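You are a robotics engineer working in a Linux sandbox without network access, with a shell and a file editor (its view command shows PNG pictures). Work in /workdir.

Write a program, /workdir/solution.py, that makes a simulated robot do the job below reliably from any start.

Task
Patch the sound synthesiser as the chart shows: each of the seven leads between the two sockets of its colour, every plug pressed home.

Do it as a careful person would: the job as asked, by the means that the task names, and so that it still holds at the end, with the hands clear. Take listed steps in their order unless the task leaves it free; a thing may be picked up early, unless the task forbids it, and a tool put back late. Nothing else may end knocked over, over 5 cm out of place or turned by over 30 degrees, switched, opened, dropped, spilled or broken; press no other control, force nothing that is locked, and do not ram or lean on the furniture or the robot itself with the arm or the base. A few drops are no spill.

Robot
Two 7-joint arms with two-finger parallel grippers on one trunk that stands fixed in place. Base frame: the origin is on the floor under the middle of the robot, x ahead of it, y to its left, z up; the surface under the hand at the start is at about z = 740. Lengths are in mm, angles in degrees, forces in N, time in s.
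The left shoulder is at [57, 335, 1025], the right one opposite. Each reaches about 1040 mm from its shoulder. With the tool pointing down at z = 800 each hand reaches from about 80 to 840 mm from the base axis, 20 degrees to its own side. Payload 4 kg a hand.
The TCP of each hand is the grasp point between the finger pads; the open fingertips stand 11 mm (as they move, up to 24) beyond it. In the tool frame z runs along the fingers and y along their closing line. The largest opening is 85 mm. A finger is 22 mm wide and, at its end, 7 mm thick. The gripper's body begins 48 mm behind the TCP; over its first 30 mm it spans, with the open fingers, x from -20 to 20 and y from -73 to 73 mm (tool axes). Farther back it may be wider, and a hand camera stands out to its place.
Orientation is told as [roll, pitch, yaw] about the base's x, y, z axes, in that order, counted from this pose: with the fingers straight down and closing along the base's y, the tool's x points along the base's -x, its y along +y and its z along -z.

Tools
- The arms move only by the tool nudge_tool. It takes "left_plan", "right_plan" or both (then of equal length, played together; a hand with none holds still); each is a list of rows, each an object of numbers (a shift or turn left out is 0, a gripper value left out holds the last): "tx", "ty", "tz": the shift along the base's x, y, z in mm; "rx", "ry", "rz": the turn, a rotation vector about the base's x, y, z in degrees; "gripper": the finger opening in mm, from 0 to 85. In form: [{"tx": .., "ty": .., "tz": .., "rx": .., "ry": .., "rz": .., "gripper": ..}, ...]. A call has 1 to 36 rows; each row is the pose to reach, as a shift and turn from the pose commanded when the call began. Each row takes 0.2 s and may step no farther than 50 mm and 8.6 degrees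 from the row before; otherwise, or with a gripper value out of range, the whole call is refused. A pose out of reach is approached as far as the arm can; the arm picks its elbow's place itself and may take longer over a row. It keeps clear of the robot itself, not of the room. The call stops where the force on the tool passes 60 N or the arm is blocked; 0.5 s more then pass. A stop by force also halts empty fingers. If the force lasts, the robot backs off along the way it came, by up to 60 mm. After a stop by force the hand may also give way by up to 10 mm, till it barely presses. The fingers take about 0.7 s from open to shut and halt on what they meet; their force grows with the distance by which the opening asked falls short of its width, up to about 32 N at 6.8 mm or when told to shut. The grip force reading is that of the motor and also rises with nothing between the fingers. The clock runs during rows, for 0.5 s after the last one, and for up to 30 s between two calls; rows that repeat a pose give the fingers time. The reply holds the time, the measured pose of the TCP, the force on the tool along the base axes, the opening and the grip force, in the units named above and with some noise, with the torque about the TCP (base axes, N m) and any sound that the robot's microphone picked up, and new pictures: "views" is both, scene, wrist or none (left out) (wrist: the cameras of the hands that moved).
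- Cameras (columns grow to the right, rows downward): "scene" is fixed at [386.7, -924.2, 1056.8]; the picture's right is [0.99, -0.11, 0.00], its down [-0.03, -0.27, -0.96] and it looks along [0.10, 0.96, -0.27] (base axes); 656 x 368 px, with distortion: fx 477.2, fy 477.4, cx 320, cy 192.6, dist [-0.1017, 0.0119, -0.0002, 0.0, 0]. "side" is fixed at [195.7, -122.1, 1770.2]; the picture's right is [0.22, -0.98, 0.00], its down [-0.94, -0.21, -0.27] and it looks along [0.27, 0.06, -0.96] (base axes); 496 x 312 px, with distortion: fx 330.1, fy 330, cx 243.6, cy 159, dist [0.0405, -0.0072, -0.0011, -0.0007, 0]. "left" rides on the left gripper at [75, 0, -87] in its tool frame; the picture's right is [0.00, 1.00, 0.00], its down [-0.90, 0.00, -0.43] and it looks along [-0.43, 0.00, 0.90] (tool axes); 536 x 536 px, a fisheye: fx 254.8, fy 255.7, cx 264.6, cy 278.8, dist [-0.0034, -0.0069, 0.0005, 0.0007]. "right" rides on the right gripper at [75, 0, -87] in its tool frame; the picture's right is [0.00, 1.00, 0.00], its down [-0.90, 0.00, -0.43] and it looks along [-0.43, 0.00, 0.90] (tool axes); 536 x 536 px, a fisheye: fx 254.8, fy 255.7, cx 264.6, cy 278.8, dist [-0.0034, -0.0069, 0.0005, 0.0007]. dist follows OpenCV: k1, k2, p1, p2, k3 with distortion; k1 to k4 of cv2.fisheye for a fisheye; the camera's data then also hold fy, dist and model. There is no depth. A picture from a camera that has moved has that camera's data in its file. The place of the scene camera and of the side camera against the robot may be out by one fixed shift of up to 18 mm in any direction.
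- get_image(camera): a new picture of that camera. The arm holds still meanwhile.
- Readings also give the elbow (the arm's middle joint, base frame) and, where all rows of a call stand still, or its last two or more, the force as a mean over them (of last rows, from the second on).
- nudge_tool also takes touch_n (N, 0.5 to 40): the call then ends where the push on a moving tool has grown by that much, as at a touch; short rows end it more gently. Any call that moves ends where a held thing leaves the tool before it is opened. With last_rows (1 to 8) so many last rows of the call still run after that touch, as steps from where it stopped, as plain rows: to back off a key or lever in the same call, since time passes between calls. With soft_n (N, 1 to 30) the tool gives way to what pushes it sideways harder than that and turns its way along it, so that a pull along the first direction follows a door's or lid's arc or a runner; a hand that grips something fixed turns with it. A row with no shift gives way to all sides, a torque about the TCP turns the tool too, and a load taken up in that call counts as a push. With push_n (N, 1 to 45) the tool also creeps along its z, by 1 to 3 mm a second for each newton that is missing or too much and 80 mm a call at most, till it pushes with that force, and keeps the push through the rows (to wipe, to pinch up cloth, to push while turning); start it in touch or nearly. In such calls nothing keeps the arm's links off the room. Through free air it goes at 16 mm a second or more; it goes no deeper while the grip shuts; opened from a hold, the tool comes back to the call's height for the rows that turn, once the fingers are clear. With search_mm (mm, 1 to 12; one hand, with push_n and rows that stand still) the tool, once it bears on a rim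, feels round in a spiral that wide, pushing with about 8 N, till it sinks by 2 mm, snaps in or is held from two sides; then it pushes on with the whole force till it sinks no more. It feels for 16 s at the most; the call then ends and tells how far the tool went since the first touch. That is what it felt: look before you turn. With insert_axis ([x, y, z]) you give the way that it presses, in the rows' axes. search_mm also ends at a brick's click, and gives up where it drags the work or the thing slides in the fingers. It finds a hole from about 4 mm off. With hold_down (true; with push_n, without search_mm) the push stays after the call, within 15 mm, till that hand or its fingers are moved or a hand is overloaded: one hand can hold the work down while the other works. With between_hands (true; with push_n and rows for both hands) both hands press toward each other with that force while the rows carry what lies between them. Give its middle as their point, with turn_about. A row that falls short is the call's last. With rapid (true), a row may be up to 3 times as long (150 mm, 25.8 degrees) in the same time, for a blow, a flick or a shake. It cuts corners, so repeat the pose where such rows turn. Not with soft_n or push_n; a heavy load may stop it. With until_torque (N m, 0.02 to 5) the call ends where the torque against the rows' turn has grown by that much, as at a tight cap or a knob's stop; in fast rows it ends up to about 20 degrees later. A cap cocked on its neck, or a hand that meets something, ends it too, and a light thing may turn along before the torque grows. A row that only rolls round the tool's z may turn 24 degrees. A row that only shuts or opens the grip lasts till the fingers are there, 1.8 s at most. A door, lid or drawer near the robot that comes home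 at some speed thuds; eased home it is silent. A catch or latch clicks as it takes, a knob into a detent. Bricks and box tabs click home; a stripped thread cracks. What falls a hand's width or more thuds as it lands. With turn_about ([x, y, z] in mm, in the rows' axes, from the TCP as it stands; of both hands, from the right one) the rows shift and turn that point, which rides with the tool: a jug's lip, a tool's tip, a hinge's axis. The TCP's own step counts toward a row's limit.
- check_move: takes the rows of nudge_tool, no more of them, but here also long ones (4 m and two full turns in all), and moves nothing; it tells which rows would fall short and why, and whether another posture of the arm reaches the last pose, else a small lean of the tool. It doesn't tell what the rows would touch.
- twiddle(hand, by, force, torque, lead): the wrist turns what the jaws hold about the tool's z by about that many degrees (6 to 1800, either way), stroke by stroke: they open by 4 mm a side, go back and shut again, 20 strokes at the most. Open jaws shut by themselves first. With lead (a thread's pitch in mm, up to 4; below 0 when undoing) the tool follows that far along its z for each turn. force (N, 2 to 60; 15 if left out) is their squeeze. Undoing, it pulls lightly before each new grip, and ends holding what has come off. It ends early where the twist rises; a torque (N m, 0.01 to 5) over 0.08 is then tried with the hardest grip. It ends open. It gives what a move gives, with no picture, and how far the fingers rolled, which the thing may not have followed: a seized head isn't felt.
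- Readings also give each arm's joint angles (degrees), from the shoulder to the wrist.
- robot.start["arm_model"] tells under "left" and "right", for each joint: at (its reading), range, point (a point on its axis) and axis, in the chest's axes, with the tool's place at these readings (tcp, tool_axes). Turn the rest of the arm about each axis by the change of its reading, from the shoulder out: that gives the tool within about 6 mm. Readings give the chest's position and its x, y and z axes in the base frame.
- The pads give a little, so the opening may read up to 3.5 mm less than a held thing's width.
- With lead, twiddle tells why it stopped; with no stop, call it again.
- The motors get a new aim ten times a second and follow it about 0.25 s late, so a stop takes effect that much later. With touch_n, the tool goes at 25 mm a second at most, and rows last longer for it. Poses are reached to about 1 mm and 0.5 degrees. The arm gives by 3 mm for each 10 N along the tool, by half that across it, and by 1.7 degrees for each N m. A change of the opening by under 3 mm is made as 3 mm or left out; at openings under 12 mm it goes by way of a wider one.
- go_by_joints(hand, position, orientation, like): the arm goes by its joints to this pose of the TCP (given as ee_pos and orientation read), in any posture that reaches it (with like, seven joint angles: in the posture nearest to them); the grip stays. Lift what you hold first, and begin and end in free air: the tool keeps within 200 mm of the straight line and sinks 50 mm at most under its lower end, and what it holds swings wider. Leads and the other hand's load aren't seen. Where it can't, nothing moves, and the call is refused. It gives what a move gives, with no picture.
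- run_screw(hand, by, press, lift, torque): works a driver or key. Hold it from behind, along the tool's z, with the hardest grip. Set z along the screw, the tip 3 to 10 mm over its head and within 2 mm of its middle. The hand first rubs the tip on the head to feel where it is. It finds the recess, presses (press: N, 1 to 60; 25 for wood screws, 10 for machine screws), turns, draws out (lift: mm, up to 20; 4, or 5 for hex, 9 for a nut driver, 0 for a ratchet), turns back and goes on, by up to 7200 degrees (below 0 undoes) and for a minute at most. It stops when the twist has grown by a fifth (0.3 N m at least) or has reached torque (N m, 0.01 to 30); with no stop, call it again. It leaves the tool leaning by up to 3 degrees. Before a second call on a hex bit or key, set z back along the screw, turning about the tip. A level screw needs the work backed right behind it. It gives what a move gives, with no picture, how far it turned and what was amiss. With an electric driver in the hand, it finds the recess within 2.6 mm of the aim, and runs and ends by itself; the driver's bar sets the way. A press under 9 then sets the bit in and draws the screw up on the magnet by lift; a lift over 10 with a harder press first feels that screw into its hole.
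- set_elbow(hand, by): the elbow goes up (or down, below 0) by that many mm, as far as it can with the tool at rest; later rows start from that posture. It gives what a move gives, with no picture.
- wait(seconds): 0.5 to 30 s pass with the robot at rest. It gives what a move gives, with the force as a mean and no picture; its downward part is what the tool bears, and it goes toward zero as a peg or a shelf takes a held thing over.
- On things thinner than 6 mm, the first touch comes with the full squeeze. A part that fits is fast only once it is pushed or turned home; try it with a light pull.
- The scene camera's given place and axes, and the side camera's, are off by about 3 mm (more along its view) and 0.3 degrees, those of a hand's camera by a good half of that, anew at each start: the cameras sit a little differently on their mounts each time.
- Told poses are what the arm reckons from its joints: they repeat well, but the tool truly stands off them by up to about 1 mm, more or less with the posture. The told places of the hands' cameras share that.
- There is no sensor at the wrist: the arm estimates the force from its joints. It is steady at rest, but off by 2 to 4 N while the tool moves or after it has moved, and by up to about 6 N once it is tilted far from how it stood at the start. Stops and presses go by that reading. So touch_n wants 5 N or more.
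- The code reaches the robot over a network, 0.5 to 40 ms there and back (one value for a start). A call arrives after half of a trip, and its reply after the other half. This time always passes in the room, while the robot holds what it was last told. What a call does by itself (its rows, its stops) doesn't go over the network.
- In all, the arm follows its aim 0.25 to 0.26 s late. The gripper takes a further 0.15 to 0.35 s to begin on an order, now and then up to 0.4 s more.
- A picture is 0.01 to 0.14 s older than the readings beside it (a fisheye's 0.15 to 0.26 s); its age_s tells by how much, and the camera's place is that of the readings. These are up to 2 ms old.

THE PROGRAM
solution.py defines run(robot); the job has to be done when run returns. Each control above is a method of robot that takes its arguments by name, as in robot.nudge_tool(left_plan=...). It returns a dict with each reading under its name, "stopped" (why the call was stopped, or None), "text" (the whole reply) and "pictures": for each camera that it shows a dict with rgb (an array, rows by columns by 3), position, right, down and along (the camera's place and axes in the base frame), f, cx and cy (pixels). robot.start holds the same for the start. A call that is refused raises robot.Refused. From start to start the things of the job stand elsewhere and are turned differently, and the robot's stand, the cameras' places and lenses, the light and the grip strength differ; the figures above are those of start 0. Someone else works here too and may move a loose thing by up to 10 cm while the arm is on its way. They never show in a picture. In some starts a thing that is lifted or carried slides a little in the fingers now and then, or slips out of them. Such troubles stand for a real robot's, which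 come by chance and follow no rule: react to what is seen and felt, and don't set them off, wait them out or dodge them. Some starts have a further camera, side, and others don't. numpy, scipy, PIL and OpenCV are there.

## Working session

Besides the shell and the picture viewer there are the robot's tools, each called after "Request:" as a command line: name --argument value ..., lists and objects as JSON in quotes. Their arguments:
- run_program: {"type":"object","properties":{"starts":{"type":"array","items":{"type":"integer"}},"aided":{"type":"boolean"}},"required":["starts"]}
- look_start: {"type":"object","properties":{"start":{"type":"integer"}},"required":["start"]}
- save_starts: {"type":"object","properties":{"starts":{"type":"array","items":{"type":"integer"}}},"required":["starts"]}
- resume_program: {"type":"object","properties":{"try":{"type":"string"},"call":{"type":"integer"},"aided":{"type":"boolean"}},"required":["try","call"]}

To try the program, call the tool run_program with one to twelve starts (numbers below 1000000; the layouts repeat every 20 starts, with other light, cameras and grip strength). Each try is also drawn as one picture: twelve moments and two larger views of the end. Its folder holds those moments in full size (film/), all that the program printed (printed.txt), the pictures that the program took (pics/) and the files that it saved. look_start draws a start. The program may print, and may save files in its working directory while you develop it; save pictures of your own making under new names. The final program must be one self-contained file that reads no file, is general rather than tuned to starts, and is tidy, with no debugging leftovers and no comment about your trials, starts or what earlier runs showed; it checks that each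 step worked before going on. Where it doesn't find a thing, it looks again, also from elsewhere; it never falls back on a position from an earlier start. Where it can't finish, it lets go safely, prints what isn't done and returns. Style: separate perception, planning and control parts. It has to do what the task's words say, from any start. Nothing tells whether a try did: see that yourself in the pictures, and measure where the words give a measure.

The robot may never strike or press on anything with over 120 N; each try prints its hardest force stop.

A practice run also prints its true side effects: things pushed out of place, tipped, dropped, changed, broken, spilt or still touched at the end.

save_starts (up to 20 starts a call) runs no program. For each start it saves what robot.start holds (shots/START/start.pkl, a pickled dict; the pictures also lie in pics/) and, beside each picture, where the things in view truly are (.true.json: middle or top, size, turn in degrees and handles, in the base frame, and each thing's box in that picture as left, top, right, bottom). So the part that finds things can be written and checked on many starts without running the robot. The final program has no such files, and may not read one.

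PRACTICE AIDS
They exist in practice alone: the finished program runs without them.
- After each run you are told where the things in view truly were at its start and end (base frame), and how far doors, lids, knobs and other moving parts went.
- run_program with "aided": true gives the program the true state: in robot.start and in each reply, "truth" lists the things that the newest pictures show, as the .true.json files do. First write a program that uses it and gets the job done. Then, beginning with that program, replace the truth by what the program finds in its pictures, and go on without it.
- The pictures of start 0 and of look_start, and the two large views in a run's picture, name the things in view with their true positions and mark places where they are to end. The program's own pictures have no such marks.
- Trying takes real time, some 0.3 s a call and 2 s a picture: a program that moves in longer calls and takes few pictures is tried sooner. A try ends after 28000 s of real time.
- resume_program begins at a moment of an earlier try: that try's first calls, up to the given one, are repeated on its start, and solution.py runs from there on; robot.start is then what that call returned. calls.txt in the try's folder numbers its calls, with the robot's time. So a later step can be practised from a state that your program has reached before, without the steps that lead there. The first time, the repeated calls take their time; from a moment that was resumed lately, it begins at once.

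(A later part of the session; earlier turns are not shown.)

View /workdir/v/a.png

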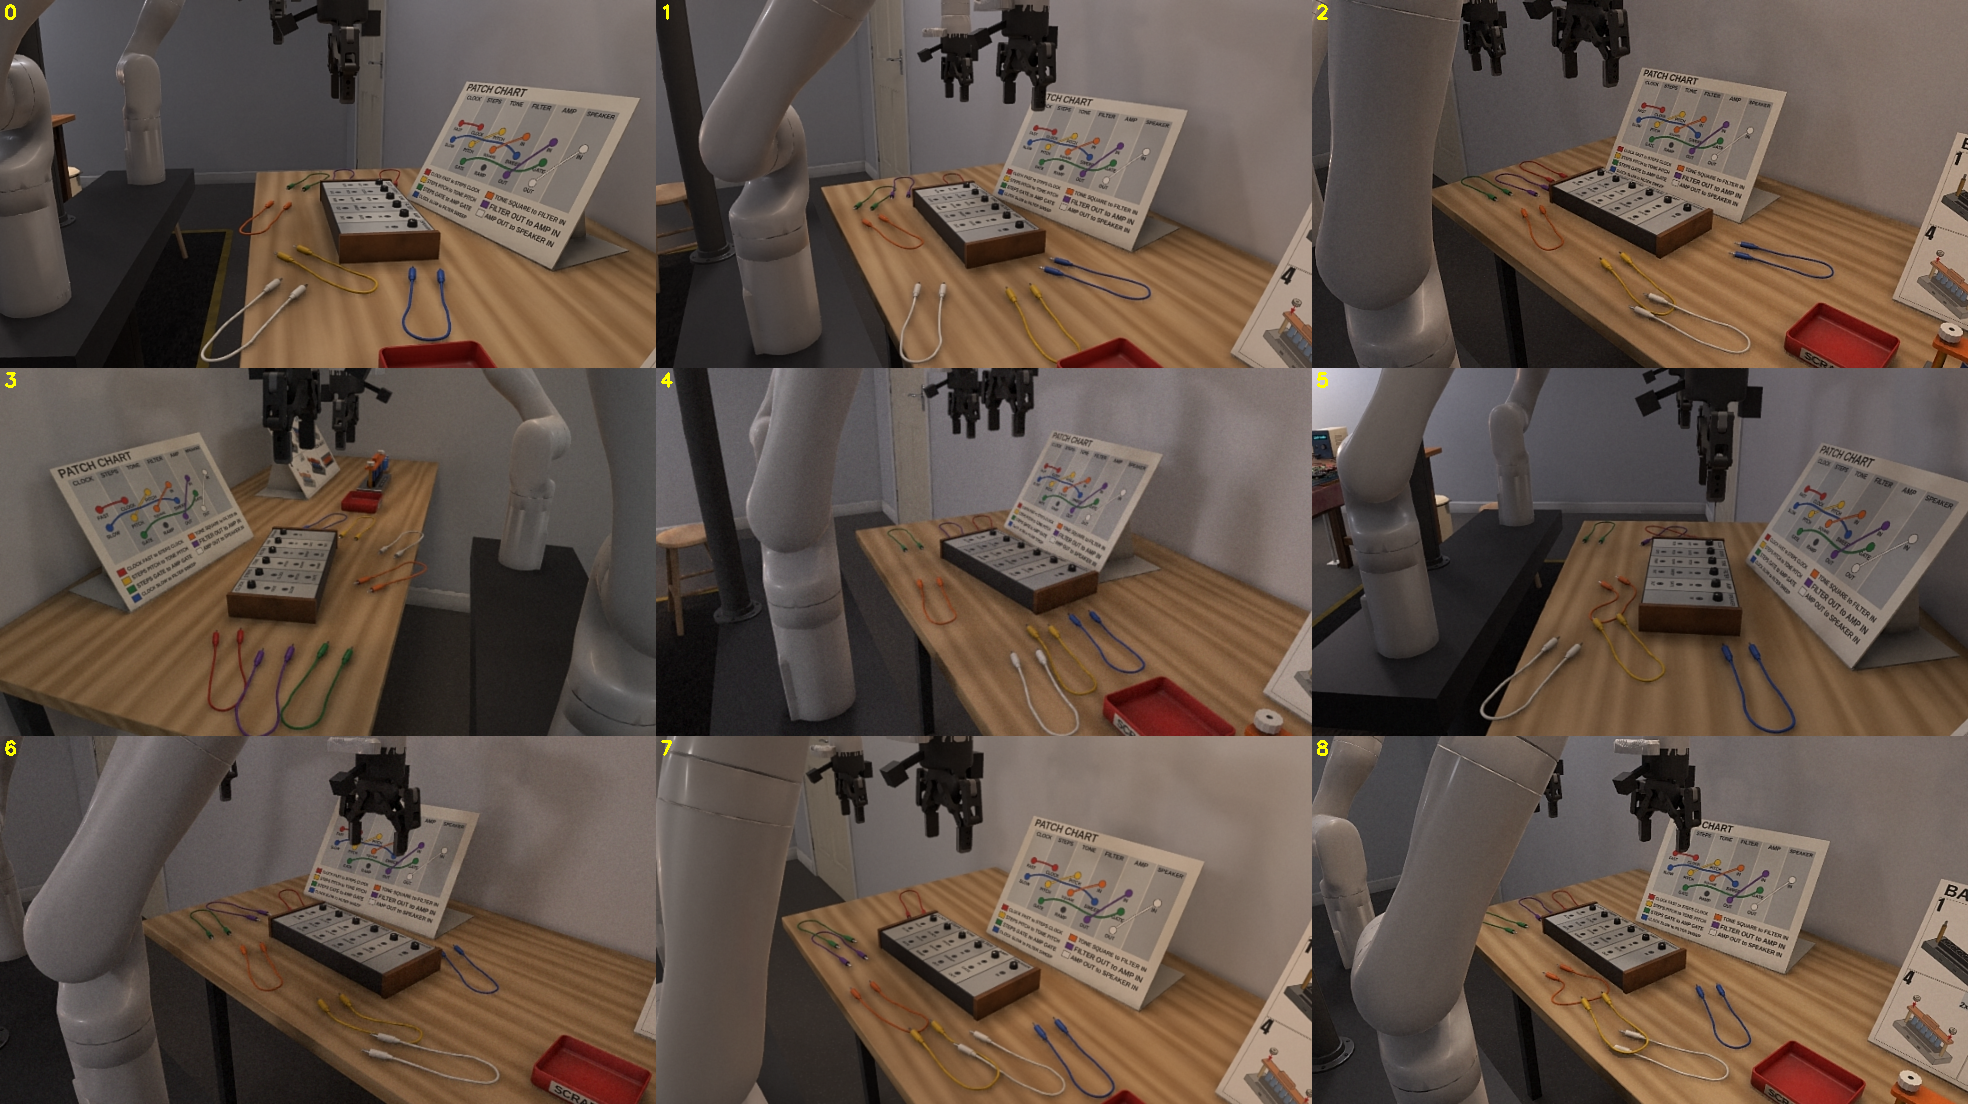

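View /workdir/v/b.png

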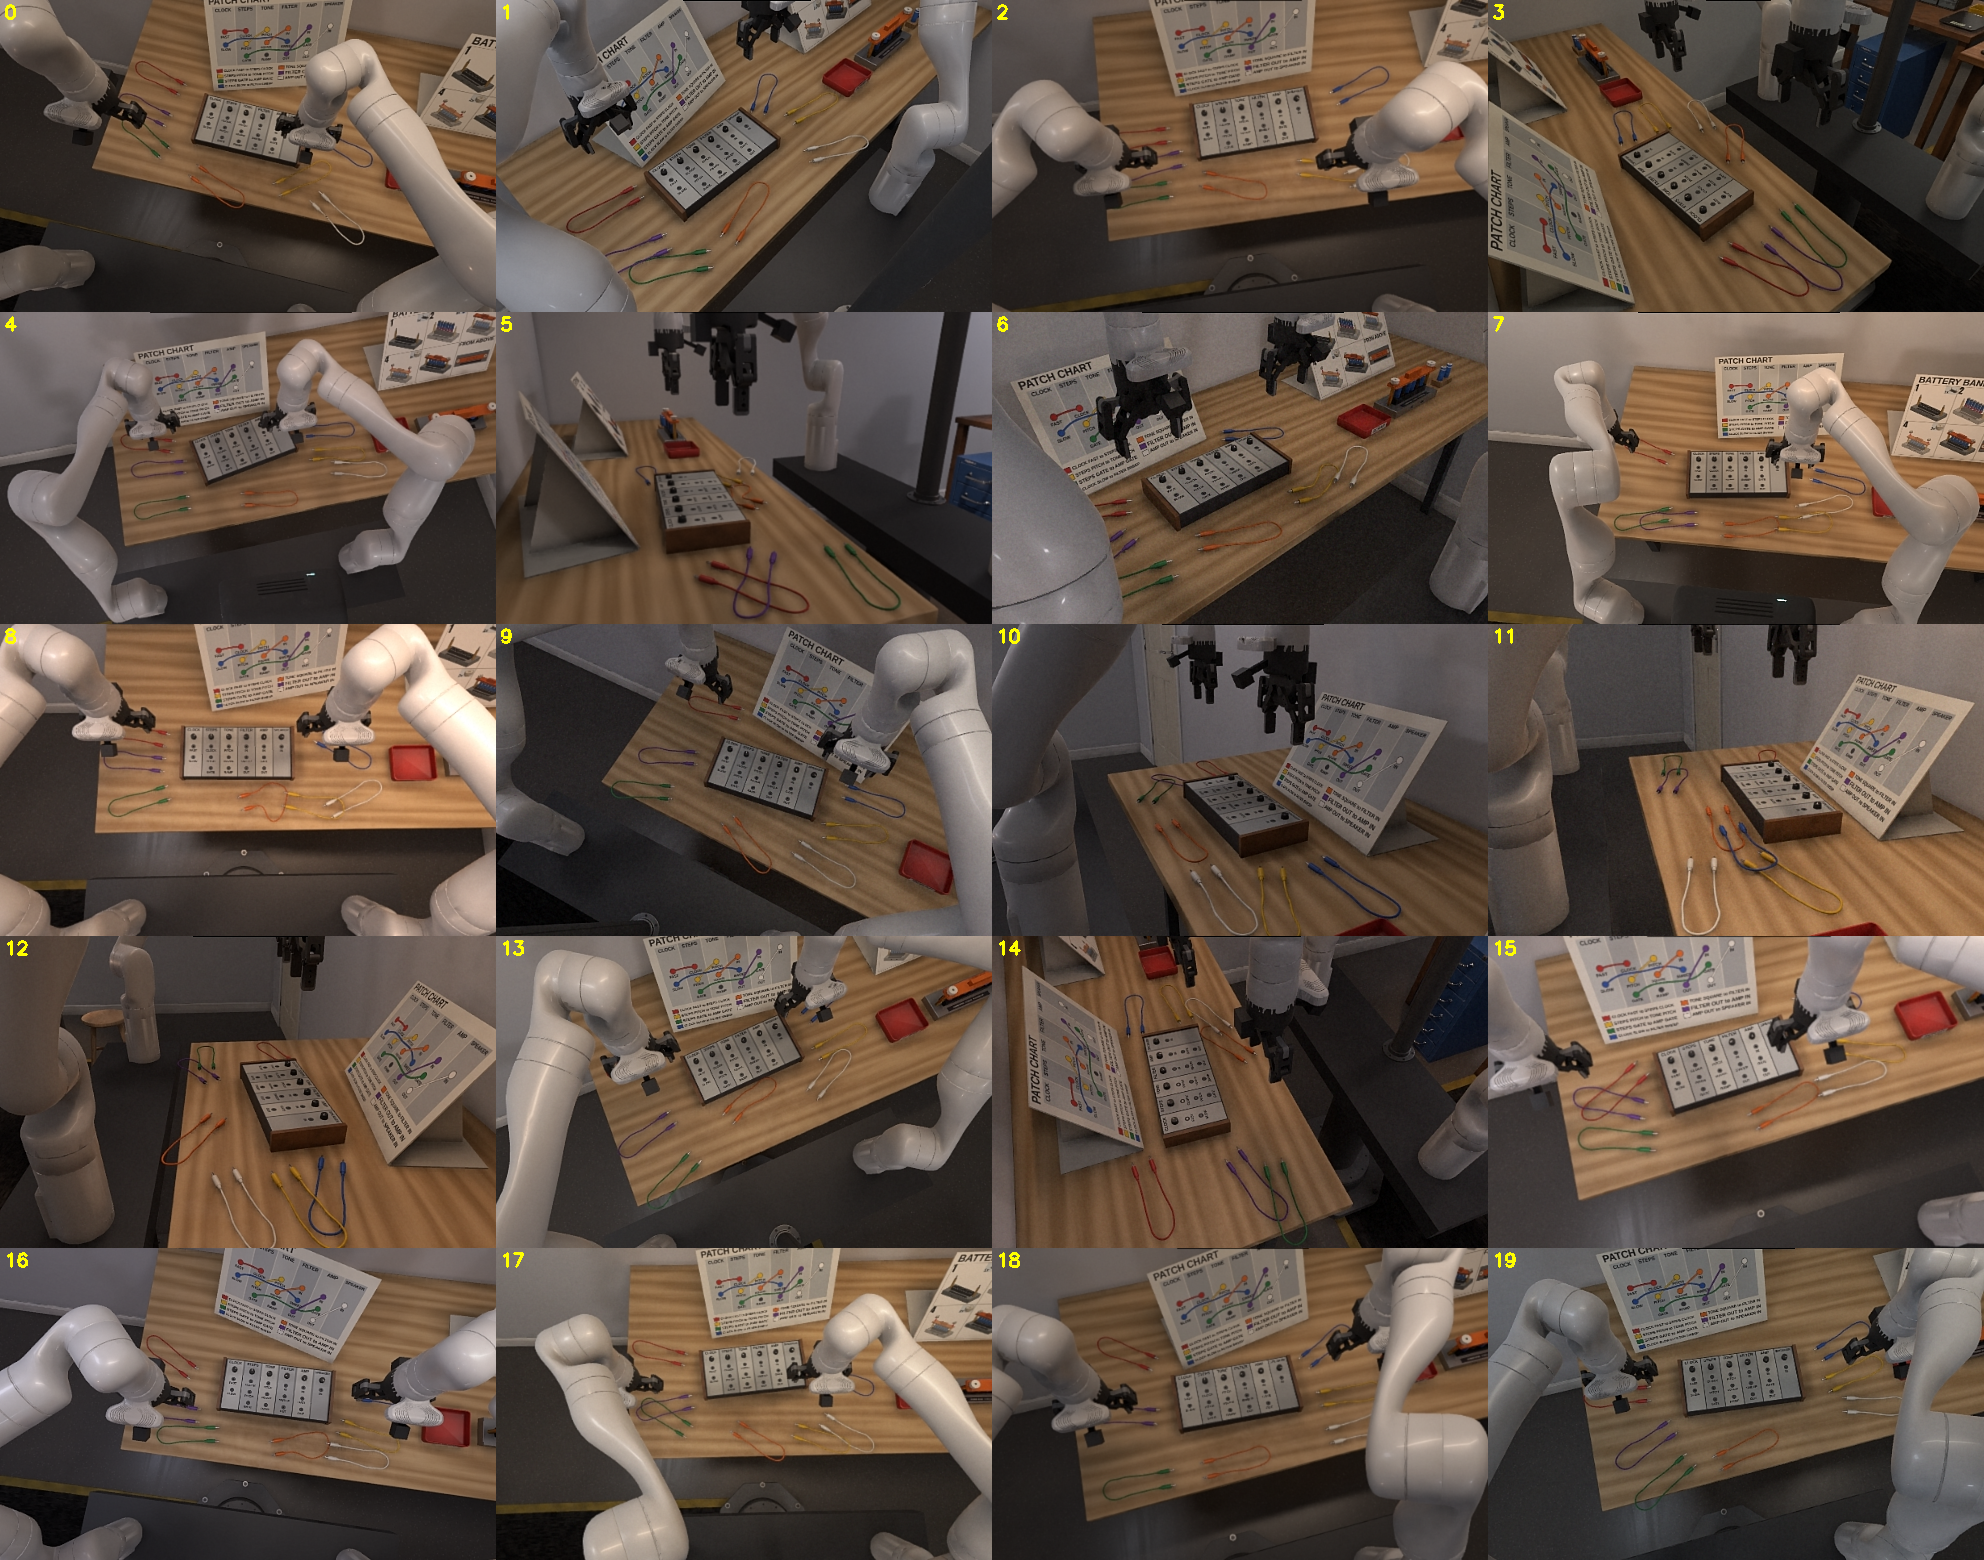

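View /workdir/v/c.png

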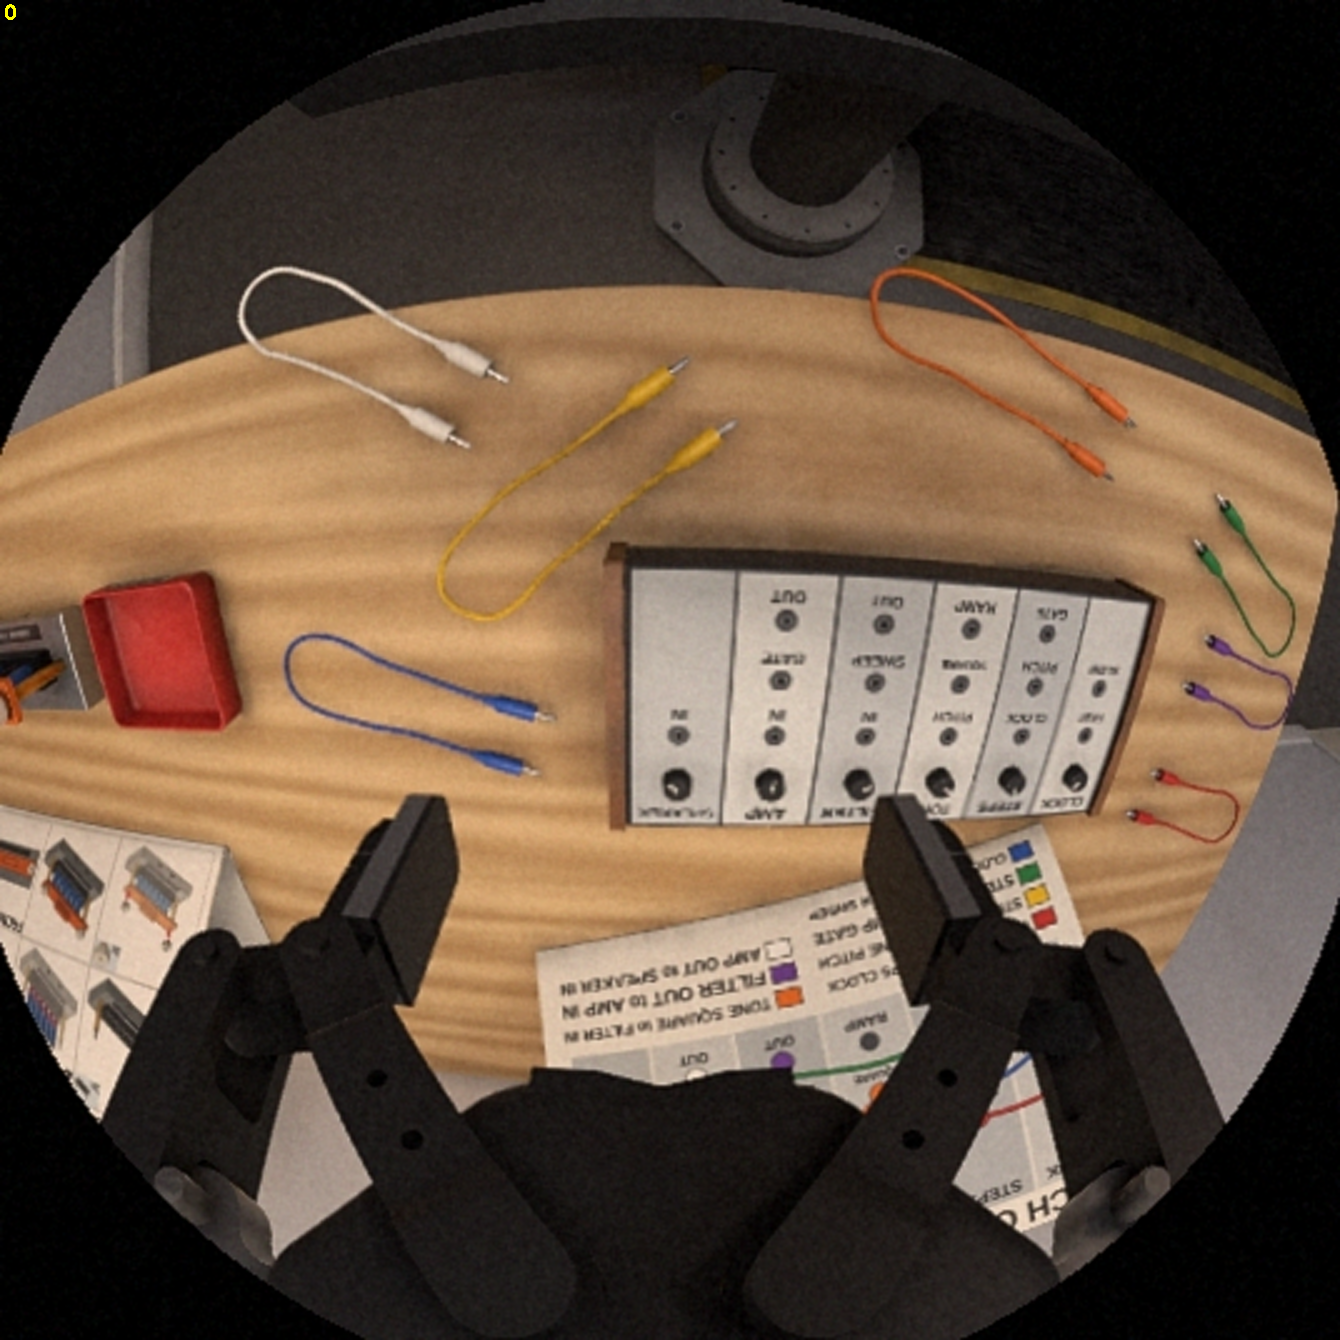

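```bash
cd /workdir; python3 -c "
from mont import *
mont([f'shots/{i}/pics/000_scene.png' for i in range(9,20)],'v/a.png',3,labels=list(range(9,20)))
im=cv2.imread('shots/0/pics/000_scene.png')[70:290,400:656]
mont([im],'v/b.png',1,5)
"
python3 -c "
import json,glob,pickle,numpy as np
for i in range(20):
    s=pickle.load(open(f'shots/{i}/start.pkl','rb'))
    print(i,s['left_ee_pos'],s['left_orientation'],s['right_ee_pos'],s['right_orientation'],s['chest position'],s['chest axes'][0],list(s['pictures']), [ (p['f'],p['rgb'].shape) for c,p in s['pictures'].items() if c in ('left','right')])
    n={}
    for f in glob.glob(f'shots/{i}/pics/*.true.json'):
        for t in json.load(open(f))['things']:
            n[(t['name'],tuple(t['centre']))]=t
    print('   ',[(k[0][:3],k[1],t['yaw'],t['tilt']) for k,t in sorted(n.items()) if 'plug' in k[0]])
"
```

```text
0 [414.8, 198.9, 1097.9] [0.0, 0.0, 0.1] [499.6, -213.5, 1005.0] [-0.1, 0.0, 0.1] [0.0, 0.0, 1024.8] [1.0, 0.0004, 0.0] ['scene', 'right', 'left', 'side'] [(254.8, (536, 536, 3)), (254.8, (536, 536, 3))]
    [('blu', (597.0, -300.0, 746.0), -18.0, 90), ('blu', (637.0, -313.0, 746.0), -18.0, 90), ('gre', (437.0, 211.0, 746.0), -28.0, 90), ('gre', (474.0, 191.0, 746.0), -29.0, 90), ('ora', (386.0, 72.0, 746.0), -22.0, 90), ('ora', (425.0, 56.0, 746.0), -22.0, 90), ('red', (663.0, 217.0, 746.0), 163.0, 90), ('red', (703.0, 205.0, 746.0), -17.0, 90), ('yel', (406.0, -216.0, 746.0), -142.0, 90), ('yel', (439.0, -191.0, 746.0), -142.0, 90)]
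1 [527.6, 133.1, 999.0] [0.0, 0.0, 0.4] [470.5, -273.3, 1036.6] [-0.1, -0.1, 0.1] [-0.0, -0.2, 1024.7] [1.0, 0.0004, 0.0] ['scene', 'right', 'left', 'side'] [(254.8, (536, 536, 3)), (254.8, (536, 536, 3))]
    [('blu', (497.0, -341.0, 746.0), 30.0, 90), ('blu', (533.0, -320.0, 746.0), 30.0, 90), ('gre', (260.0, 136.0, 746.0), -37.0, 90), ('gre', (294.0, 112.0, 746.0), -37.0, 90), ('ora', (254.0, 22.0, 746.0), -165.0, 90), ('ora', (295.0, 32.0, 746.0), -165.0, 90), ('red', (520.0, 138.0, 746.0), 169.0, 90), ('red', (561.0, 129.0, 746.0), -11.0, 90), ('yel', (394.0, -376.0, 746.0), 168.0, 90), ('yel', (436.0, -385.0, 746.0), 168.0, 90)]
2 [480.8, 254.1, 1046.3] [0.0, -0.1, 0.1] [417.8, -192.5, 1098.0] [0.0, -0.1, 0.0] [-0.2, 0.1, 1024.8] [1.0, 0.0004, 0.0] ['scene', 'right', 'left', 'side'] [(254.8, (536, 536, 3)), (254.8, (536, 536, 3))]
    [('blu', (660.0, -328.0, 746.0), 20.0, 90), ('blu', (699.0, -314.0, 746.0), 20.0, 90), ('gre', (447.0, 231.0, 746.0), 1.0, 90), ('gre', (489.0, 232.0, 746.0), 1.0, 90), ('ora', (459.0, 111.0, 746.0), 159.0, 90), ('ora', (498.0, 96.0, 746.0), 160.0, 90), ('red', (608.0, 220.0, 746.0), 179.0, 90), ('red', (650.0, 220.0, 746.0), -1.0, 90), ('yel', (456.0, -172.0, 746.0), 167.0, 90), ('yel', (497.0, -182.0, 746.0), 166.0, 90)]
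3 [432.8, 153.7, 1075.0] [0.0, 0.0, -0.1] [470.1, -272.9, 1007.3] [0.0, 0.0, 0.0] [-0.1, -0.1, 1025.0] [1.0, 0.0004, 0.0] ['scene', 'right', 'left', 'side'] [(254.8, (536, 536, 3)), (254.8, (536, 536, 3))]
    [('blu', (568.0, -367.0, 746.0), -17.0, 90), ('blu', (608.0, -379.0, 746.0), -16.0, 90), ('gre', (363.0, 130.0, 746.0), -5.0, 90), ('gre', (404.0, 126.0, 746.0), -5.0, 90), ('ora', (360.0, -101.0, 746.0), -36.0, 90), ('ora', (394.0, -125.0, 746.0), -36.0, 90), ('red', (552.0, 130.0, 746.0), 24.0, 90), ('red', (589.0, 148.0, 746.0), -152.0, 90), ('yel', (455.0, -360.0, 746.0), 174.0, 90), ('yel', (497.0, -365.0, 746.0), 174.0, 90)]
4 [504.6, 202.0, 1020.4] [0.0, 0.0, 0.0] [431.0, -160.8, 1073.1] [0.0, 0.0, 0.0] [-0.1, 0.1, 1025.0] [1.0, 0.0, 0.0] ['scene', 'right', 'left', 'side'] [(254.8, (536, 536, 3)), (254.8, (536, 536, 3))]
    [('blu', (507.0, -294.0, 746.0), -6.0, 90), ('blu', (548.0, -300.0, 746.0), -11.0, 90), ('gre', (331.0, 184.0, 746.0), -1.0, 90), ('gre', (373.0, 184.0, 746.0), -1.0, 90), ('ora', (303.0, -29.0, 746.0), 169.0, 90), ('ora', (344.0, -37.0, 746.0), 169.0, 90), ('red', (551.0, 213.0, 746.0), 161.0, 90), ('red', (590.0, 199.0, 746.0), -19.0, 90), ('yel', (418.0, -296.0, 746.0), -4.0, 90), ('yel', (451.0, -313.0, 746.0), 171.0, 90)]
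5 [515.6, 171.3, 1033.5] [0.0, 0.0, 0.1] [516.9, -348.8, 1000.9] [0.0, -0.1, 0.1] [-0.0, -0.0, 1024.6] [1.0, 0.0004, 0.0] ['scene', 'right', 'left', 'side'] [(254.8, (536, 536, 3)), (254.8, (536, 536, 3))]
    [('blu', (557.0, -341.0, 746.0), 6.0, 90), ('blu', (599.0, -336.0, 746.0), 6.0, 90), ('gre', (278.0, 164.0, 746.0), -7.0, 90), ('gre', (320.0, 158.0, 746.0), -7.0, 90), ('ora', (354.0, -108.0, 746.0), -141.0, 90), ('ora', (386.0, -82.0, 746.0), 40.0, 90), ('red', (532.0, 140.0, 746.0), 73.0, 88), ('red', (563.0, 175.0, 746.0), 132.0, 88), ('yel', (355.0, -261.0, 746.0), -155.0, 90), ('yel', (393.0, -243.0, 746.0), -155.0, 90)]
6 [453.4, 76.5, 1059.8] [0.0, 0.0, 0.0] [521.9, -296.8, 1013.0] [0.0, -0.1, 0.0] [0.0, 0.1, 1024.7] [1.0, 0.0, 0.0] ['scene', 'right', 'left', 'side'] [(254.8, (536, 536, 3)), (254.8, (536, 536, 3))]
    [('blu', (742.0, -303.0, 746.0), -31.0, 90), ('blu', (778.0, -325.0, 746.0), -31.0, 90), ('gre', (429.0, 98.0, 746.0), -15.0, 90), ('gre', (469.0, 87.0, 746.0), -15.0, 90), ('ora', (443.0, -13.0, 746.0), 154.0, 90), ('ora', (481.0, -31.0, 746.0), 155.0, 90), ('red', (656.0, 83.0, 746.0), 152.0, 90), ('red', (693.0, 63.0, 746.0), -28.0, 90), ('yel', (420.0, -281.0, 746.0), 160.0, 90), ('yel', (459.0, -295.0, 746.0), -20.0, 90)]
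7 [485.5, 396.6, 1005.6] [0.1, 0.1, -0.1] [447.8, -105.2, 1079.9] [-0.1, 0.0, 0.0] [0.0, 0.0, 1024.7] [1.0, 0.0, 0.0] ['scene', 'right', 'left', 'side'] [(254.8, (536, 536, 3)), (254.8, (536, 536, 3))]
    [('blu', (556.0, -225.0, 746.0), -12.0, 90), ('blu', (597.0, -233.0, 746.0), -12.0, 90), ('gre', (363.0, 270.0, 746.0), 167.0, 89), ('gre', (404.0, 274.0, 746.0), -163.0, 90), ('ora', (331.0, 60.0, 746.0), -178.0, 90), ('ora', (372.0, 62.0, 746.0), 3.0, 90), ('red', (579.0, 314.0, 746.0), 161.0, 90), ('red', (619.0, 300.0, 746.0), -19.0, 90), ('yel', (371.0, -115.0, 746.0), -178.0, 90), ('yel', (413.0, -114.0, 746.0), 1.0, 90)]
8 [527.8, 265.0, 1029.7] [0.1, 0.1, 0.1] [508.2, -193.5, 1046.0] [-0.1, 0.0, 0.2] [0.2, 0.0, 1024.8] [1.0, 0.0, 0.0] ['scene', 'right', 'left', 'side'] [(254.8, (536, 536, 3)), (254.8, (536, 536, 3))]
    [('blu', (568.0, -250.0, 746.0), -31.0, 90), ('blu', (604.0, -271.0, 746.0), -31.0, 90), ('gre', (394.0, 241.0, 746.0), 16.0, 90), ('gre', (434.0, 252.0, 746.0), 15.0, 90), ('ora', (366.0, -16.0, 746.0), -165.0, 90), ('ora', (406.0, -5.0, 746.0), -165.0, 90), ('red', (573.0, 260.0, 746.0), 165.0, 90), ('red', (613.0, 249.0, 746.0), -15.0, 90), ('yel', (369.0, -143.0, 746.0), 164.0, 90), ('yel', (410.0, -153.0, 746.0), -13.0, 90)]
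9 [533.4, 105.0, 1006.5] [0.0, -0.1, 0.0] [463.5, -284.0, 1088.7] [0.0, 0.0, 0.0] [-0.2, 0.2, 1024.9] [1.0, 0.0004, 0.0] ['scene', 'right', 'left', 'side'] [(254.8, (536, 536, 3)), (254.8, (536, 536, 3))]
    [('blu', (543.0, -365.0, 746.0), 7.0, 90), ('blu', (585.0, -360.0, 746.0), 7.0, 90), ('gre', (289.0, 141.0, 746.0), 22.0, 90), ('gre', (328.0, 156.0, 746.0), 21.0, 90), ('ora', (290.0, -70.0, 746.0), -26.0, 90), ('ora', (328.0, -89.0, 746.0), -26.0, 90), ('red', (641.0, 80.0, 746.0), -170.0, 90), ('red', (683.0, 87.0, 746.0), 10.0, 90), ('yel', (404.0, -357.0, 746.0), -157.0, 90), ('yel', (442.0, -341.0, 746.0), -157.0, 90)]
10 [506.6, 198.2, 993.3] [0.0, -0.1, 0.1] [474.8, -264.8, 998.9] [0.0, 0.0, 0.0] [-0.0, 0.0, 1025.0] [1.0, 0.0004, 0.0] ['scene', 'right', 'left', 'side'] [(254.8, (536, 536, 3)), (254.8, (536, 536, 3))]
    [('blu', (512.0, -334.0, 746.0), 6.0, 90), ('blu', (554.0, -329.0, 746.0), 6.0, 90), ('gre', (293.0, 138.0, 746.0), -37.0, 90), ('gre', (327.0, 113.0, 746.0), -37.0, 90), ('ora', (291.0, -41.0, 746.0), -175.0, 90), ('ora', (333.0, -38.0, 746.0), -175.0, 90), ('red', (543.0, 212.0, 746.0), -179.0, 90), ('red', (585.0, 213.0, 746.0), 1.0, 90), ('yel', (413.0, -306.0, 746.0), 154.0, 90), ('yel', (450.0, -325.0, 746.0), 154.0, 90)]
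11 [435.8, 147.1, 1076.9] [0.0, 0.0, 0.0] [503.2, -205.0, 1056.6] [0.0, 0.0, 0.0] [-0.0, -0.1, 1024.8] [1.0, 0.0, 0.0] ['scene', 'right', 'left', 'side'] [(254.8, (536, 536, 3)), (254.8, (536, 536, 3))]
    [('blu', (393.0, -165.0, 746.0), -2.0, 90), ('blu', (435.0, -166.0, 746.0), 177.0, 90), ('gre', (329.0, 206.0, 746.0), -13.0, 90), ('gre', (370.0, 197.0, 746.0), 104.0, 89), ('ora', (388.0, -68.0, 746.0), 174.0, 90), ('ora', (429.0, -73.0, 746.0), 174.0, 90), ('red', (606.0, 184.0, 746.0), 156.0, 90), ('red', (644.0, 167.0, 746.0), -24.0, 90), ('yel', (402.0, -304.0, 746.0), -157.0, 90), ('yel', (440.0, -288.0, 746.0), -167.0, 90)]
12 [483.5, 311.6, 1047.6] [-0.1, -0.1, 0.1] [432.9, -156.9, 1094.6] [0.1, -0.1, 0.1] [-0.2, -0.1, 1024.9] [1.0, 0.0, 0.0] ['scene', 'right', 'left', 'side'] [(254.8, (536, 536, 3)), (254.8, (536, 536, 3))]
    [('blu', (486.0, -220.0, 746.0), 159.0, 90), ('blu', (525.0, -237.0, 746.0), -18.0, 90), ('gre', (233.0, 238.0, 746.0), 49.0, 89), ('gre', (275.0, 239.0, 746.0), 1.0, 90), ('ora', (256.0, -40.0, 746.0), -35.0, 90), ('ora', (291.0, -64.0, 746.0), -35.0, 90), ('red', (477.0, 256.0, 746.0), -160.0, 90), ('red', (516.0, 270.0, 746.0), 20.0, 90), ('yel', (389.0, -260.0, 746.0), 15.0, 90), ('yel', (428.0, -245.0, 746.0), 8.0, 89)]
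13 [440.6, 131.6, 1098.4] [0.0, 0.0, 0.1] [476.5, -261.2, 996.9] [0.0, 0.0, 0.0] [-0.1, -0.0, 1024.9] [1.0, 0.0004, 0.0] ['scene', 'right', 'left', 'side'] [(254.8, (536, 536, 3)), (254.8, (536, 536, 3))]
    [('blu', (521.0, -378.0, 746.0), 22.0, 90), ('blu', (560.0, -363.0, 746.0), 22.0, 90), ('gre', (237.0, 153.0, 746.0), 25.0, 90), ('gre', (275.0, 170.0, 746.0), 24.0, 90), ('ora', (319.0, -17.0, 746.0), -153.0, 90), ('ora', (356.0, 2.0, 746.0), 28.0, 90), ('red', (602.0, 128.0, 746.0), -176.0, 90), ('red', (644.0, 132.0, 746.0), 4.0, 90), ('yel', (391.0, -352.0, 746.0), -174.0, 90), ('yel', (433.0, -347.0, 746.0), -174.0, 90)]
14 [441.5, 129.5, 1050.4] [0.1, 0.0, 0.0] [492.6, -229.8, 998.7] [-0.2, -0.2, 0.3] [-0.2, 0.0, 1024.7] [1.0, 0.0004, 0.0] ['scene', 'right', 'left', 'side'] [(254.8, (536, 536, 3)), (254.8, (536, 536, 3))]
    [('blu', (622.0, -338.0, 746.0), -10.0, 90), ('blu', (663.0, -345.0, 746.0), -9.0, 90), ('gre', (409.0, 218.0, 746.0), -8.0, 90), ('gre', (451.0, 214.0, 746.0), 0.0, 89), ('ora', (346.0, -147.0, 746.0), -152.0, 90), ('ora', (383.0, -127.0, 746.0), -152.0, 90), ('red', (696.0, 103.0, 746.0), -176.0, 90), ('red', (738.0, 106.0, 746.0), 4.0, 90), ('yel', (467.0, -351.0, 746.0), -175.0, 90), ('yel', (509.0, -347.0, 746.0), -175.0, 90)]
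15 [526.3, 357.0, 1015.2] [0.0, -0.1, 0.0] [449.9, -96.3, 1055.4] [0.0, 0.0, 0.0] [0.0, 0.1, 1024.7] [1.0, 0.0, 0.0] ['scene', 'right', 'left', 'side'] [(254.8, (536, 536, 3)), (254.8, (536, 536, 3))]
    [('blu', (665.0, -224.0, 746.0), -12.0, 90), ('blu', (706.0, -232.0, 746.0), -12.0, 90), ('gre', (417.0, 272.0, 746.0), -21.0, 90), ('gre', (456.0, 256.0, 746.0), -21.0, 90), ('ora', (391.0, -21.0, 746.0), -168.0, 90), ('ora', (432.0, -13.0, 746.0), -168.0, 90), ('red', (601.0, 237.0, 746.0), 30.0, 90), ('red', (642.0, 259.0, 746.0), 33.0, 90), ('yel', (518.0, -274.0, 746.0), 156.0, 90), ('yel', (553.0, -291.0, 746.0), 154.0, 90)]
16 [412.2, 204.2, 1093.1] [0.0, 0.0, 0.0] [478.7, -257.4, 1077.9] [0.0, 0.0, 0.0] [-0.1, -0.1, 1024.9] [1.0, 0.0004, 0.0] ['scene', 'right', 'left', 'side'] [(254.8, (536, 536, 3)), (254.8, (536, 536, 3))]
    [('blu', (552.0, -336.0, 746.0), 0.0, 90), ('blu', (594.0, -336.0, 746.0), 1.0, 90), ('gre', (361.0, 123.0, 746.0), 8.0, 90), ('gre', (402.0, 129.0, 746.0), 7.0, 90), ('ora', (349.0, -86.0, 746.0), -163.0, 90), ('ora', (389.0, -74.0, 746.0), 17.0, 90), ('red', (558.0, 241.0, 746.0), 150.0, 90), ('red', (594.0, 220.0, 746.0), -30.0, 90), ('yel', (435.0, -277.0, 746.0), 168.0, 90), ('yel', (476.0, -288.0, 746.0), -14.0, 90)]
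17 [514.2, 370.9, 1015.9] [0.0, 0.0, 0.0] [538.0, -77.0, 1012.0] [0.0, 0.0, 0.0] [0.1, 0.0, 1024.9] [1.0, 0.0, 0.0] ['scene', 'right', 'left', 'side'] [(254.8, (536, 536, 3)), (254.8, (536, 536, 3))]
    [('blu', (610.0, -182.0, 746.0), -24.0, 90), ('blu', (649.0, -199.0, 746.0), -24.0, 90), ('gre', (427.0, 311.0, 746.0), -32.0, 90), ('gre', (461.0, 287.0, 746.0), -35.0, 90), ('ora', (420.0, 127.0, 746.0), 146.0, 90), ('ora', (455.0, 104.0, 746.0), -37.0, 90), ('red', (670.0, 321.0, 746.0), 163.0, 90), ('red', (710.0, 309.0, 746.0), -17.0, 90), ('yel', (407.0, -76.0, 746.0), -18.0, 90), ('yel', (446.0, -92.0, 746.0), 161.0, 90)]
18 [512.3, 181.5, 1036.4] [0.0, 0.0, 0.0] [516.5, -363.5, 1042.3] [0.0, -0.1, 0.1] [0.1, 0.0, 1024.8] [1.0, 0.0004, 0.0] ['scene', 'right', 'left', 'side'] [(254.8, (536, 536, 3)), (254.8, (536, 536, 3))]
    [('blu', (628.0, -368.0, 746.0), 25.0, 90), ('blu', (666.0, -350.0, 746.0), 26.0, 90), ('gre', (382.0, 129.0, 746.0), -4.0, 90), ('gre', (423.0, 126.0, 746.0), -4.0, 90), ('ora', (379.0, 9.0, 746.0), 180.0, 90), ('ora', (421.0, 9.0, 746.0), 180.0, 90), ('red', (743.0, 124.0, 746.0), 143.0, 90), ('red', (776.0, 98.0, 746.0), -37.0, 90), ('yel', (495.0, -363.0, 746.0), 175.0, 90), ('yel', (537.0, -366.0, 746.0), 175.0, 90)]
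19 [531.4, 114.2, 1011.8] [-0.1, 0.0, 0.1] [461.3, -424.9, 1016.5] [0.1, 0.0, 0.0] [0.0, -0.1, 1024.8] [1.0, 0.0004, 0.0] ['scene', 'right', 'left', 'side'] [(254.8, (536, 536, 3)), (254.8, (536, 536, 3))]
    [('blu', (572.0, -435.0, 746.0), 17.0, 90), ('blu', (612.0, -423.0, 746.0), 17.0, 90), ('gre', (346.0, 45.0, 746.0), 27.0, 90), ('gre', (383.0, 64.0, 746.0), 27.0, 90), ('ora', (328.0, -56.0, 746.0), -169.0, 90), ('ora', (369.0, -48.0, 746.0), -169.0, 90), ('red', (576.0, 132.0, 746.0), 170.0, 90), ('red', (618.0, 125.0, 746.0), -10.0, 90), ('yel', (470.0, -424.0, 746.0), -170.0, 90), ('yel', (511.0, -417.0, 746.0), -170.0, 90)]
```

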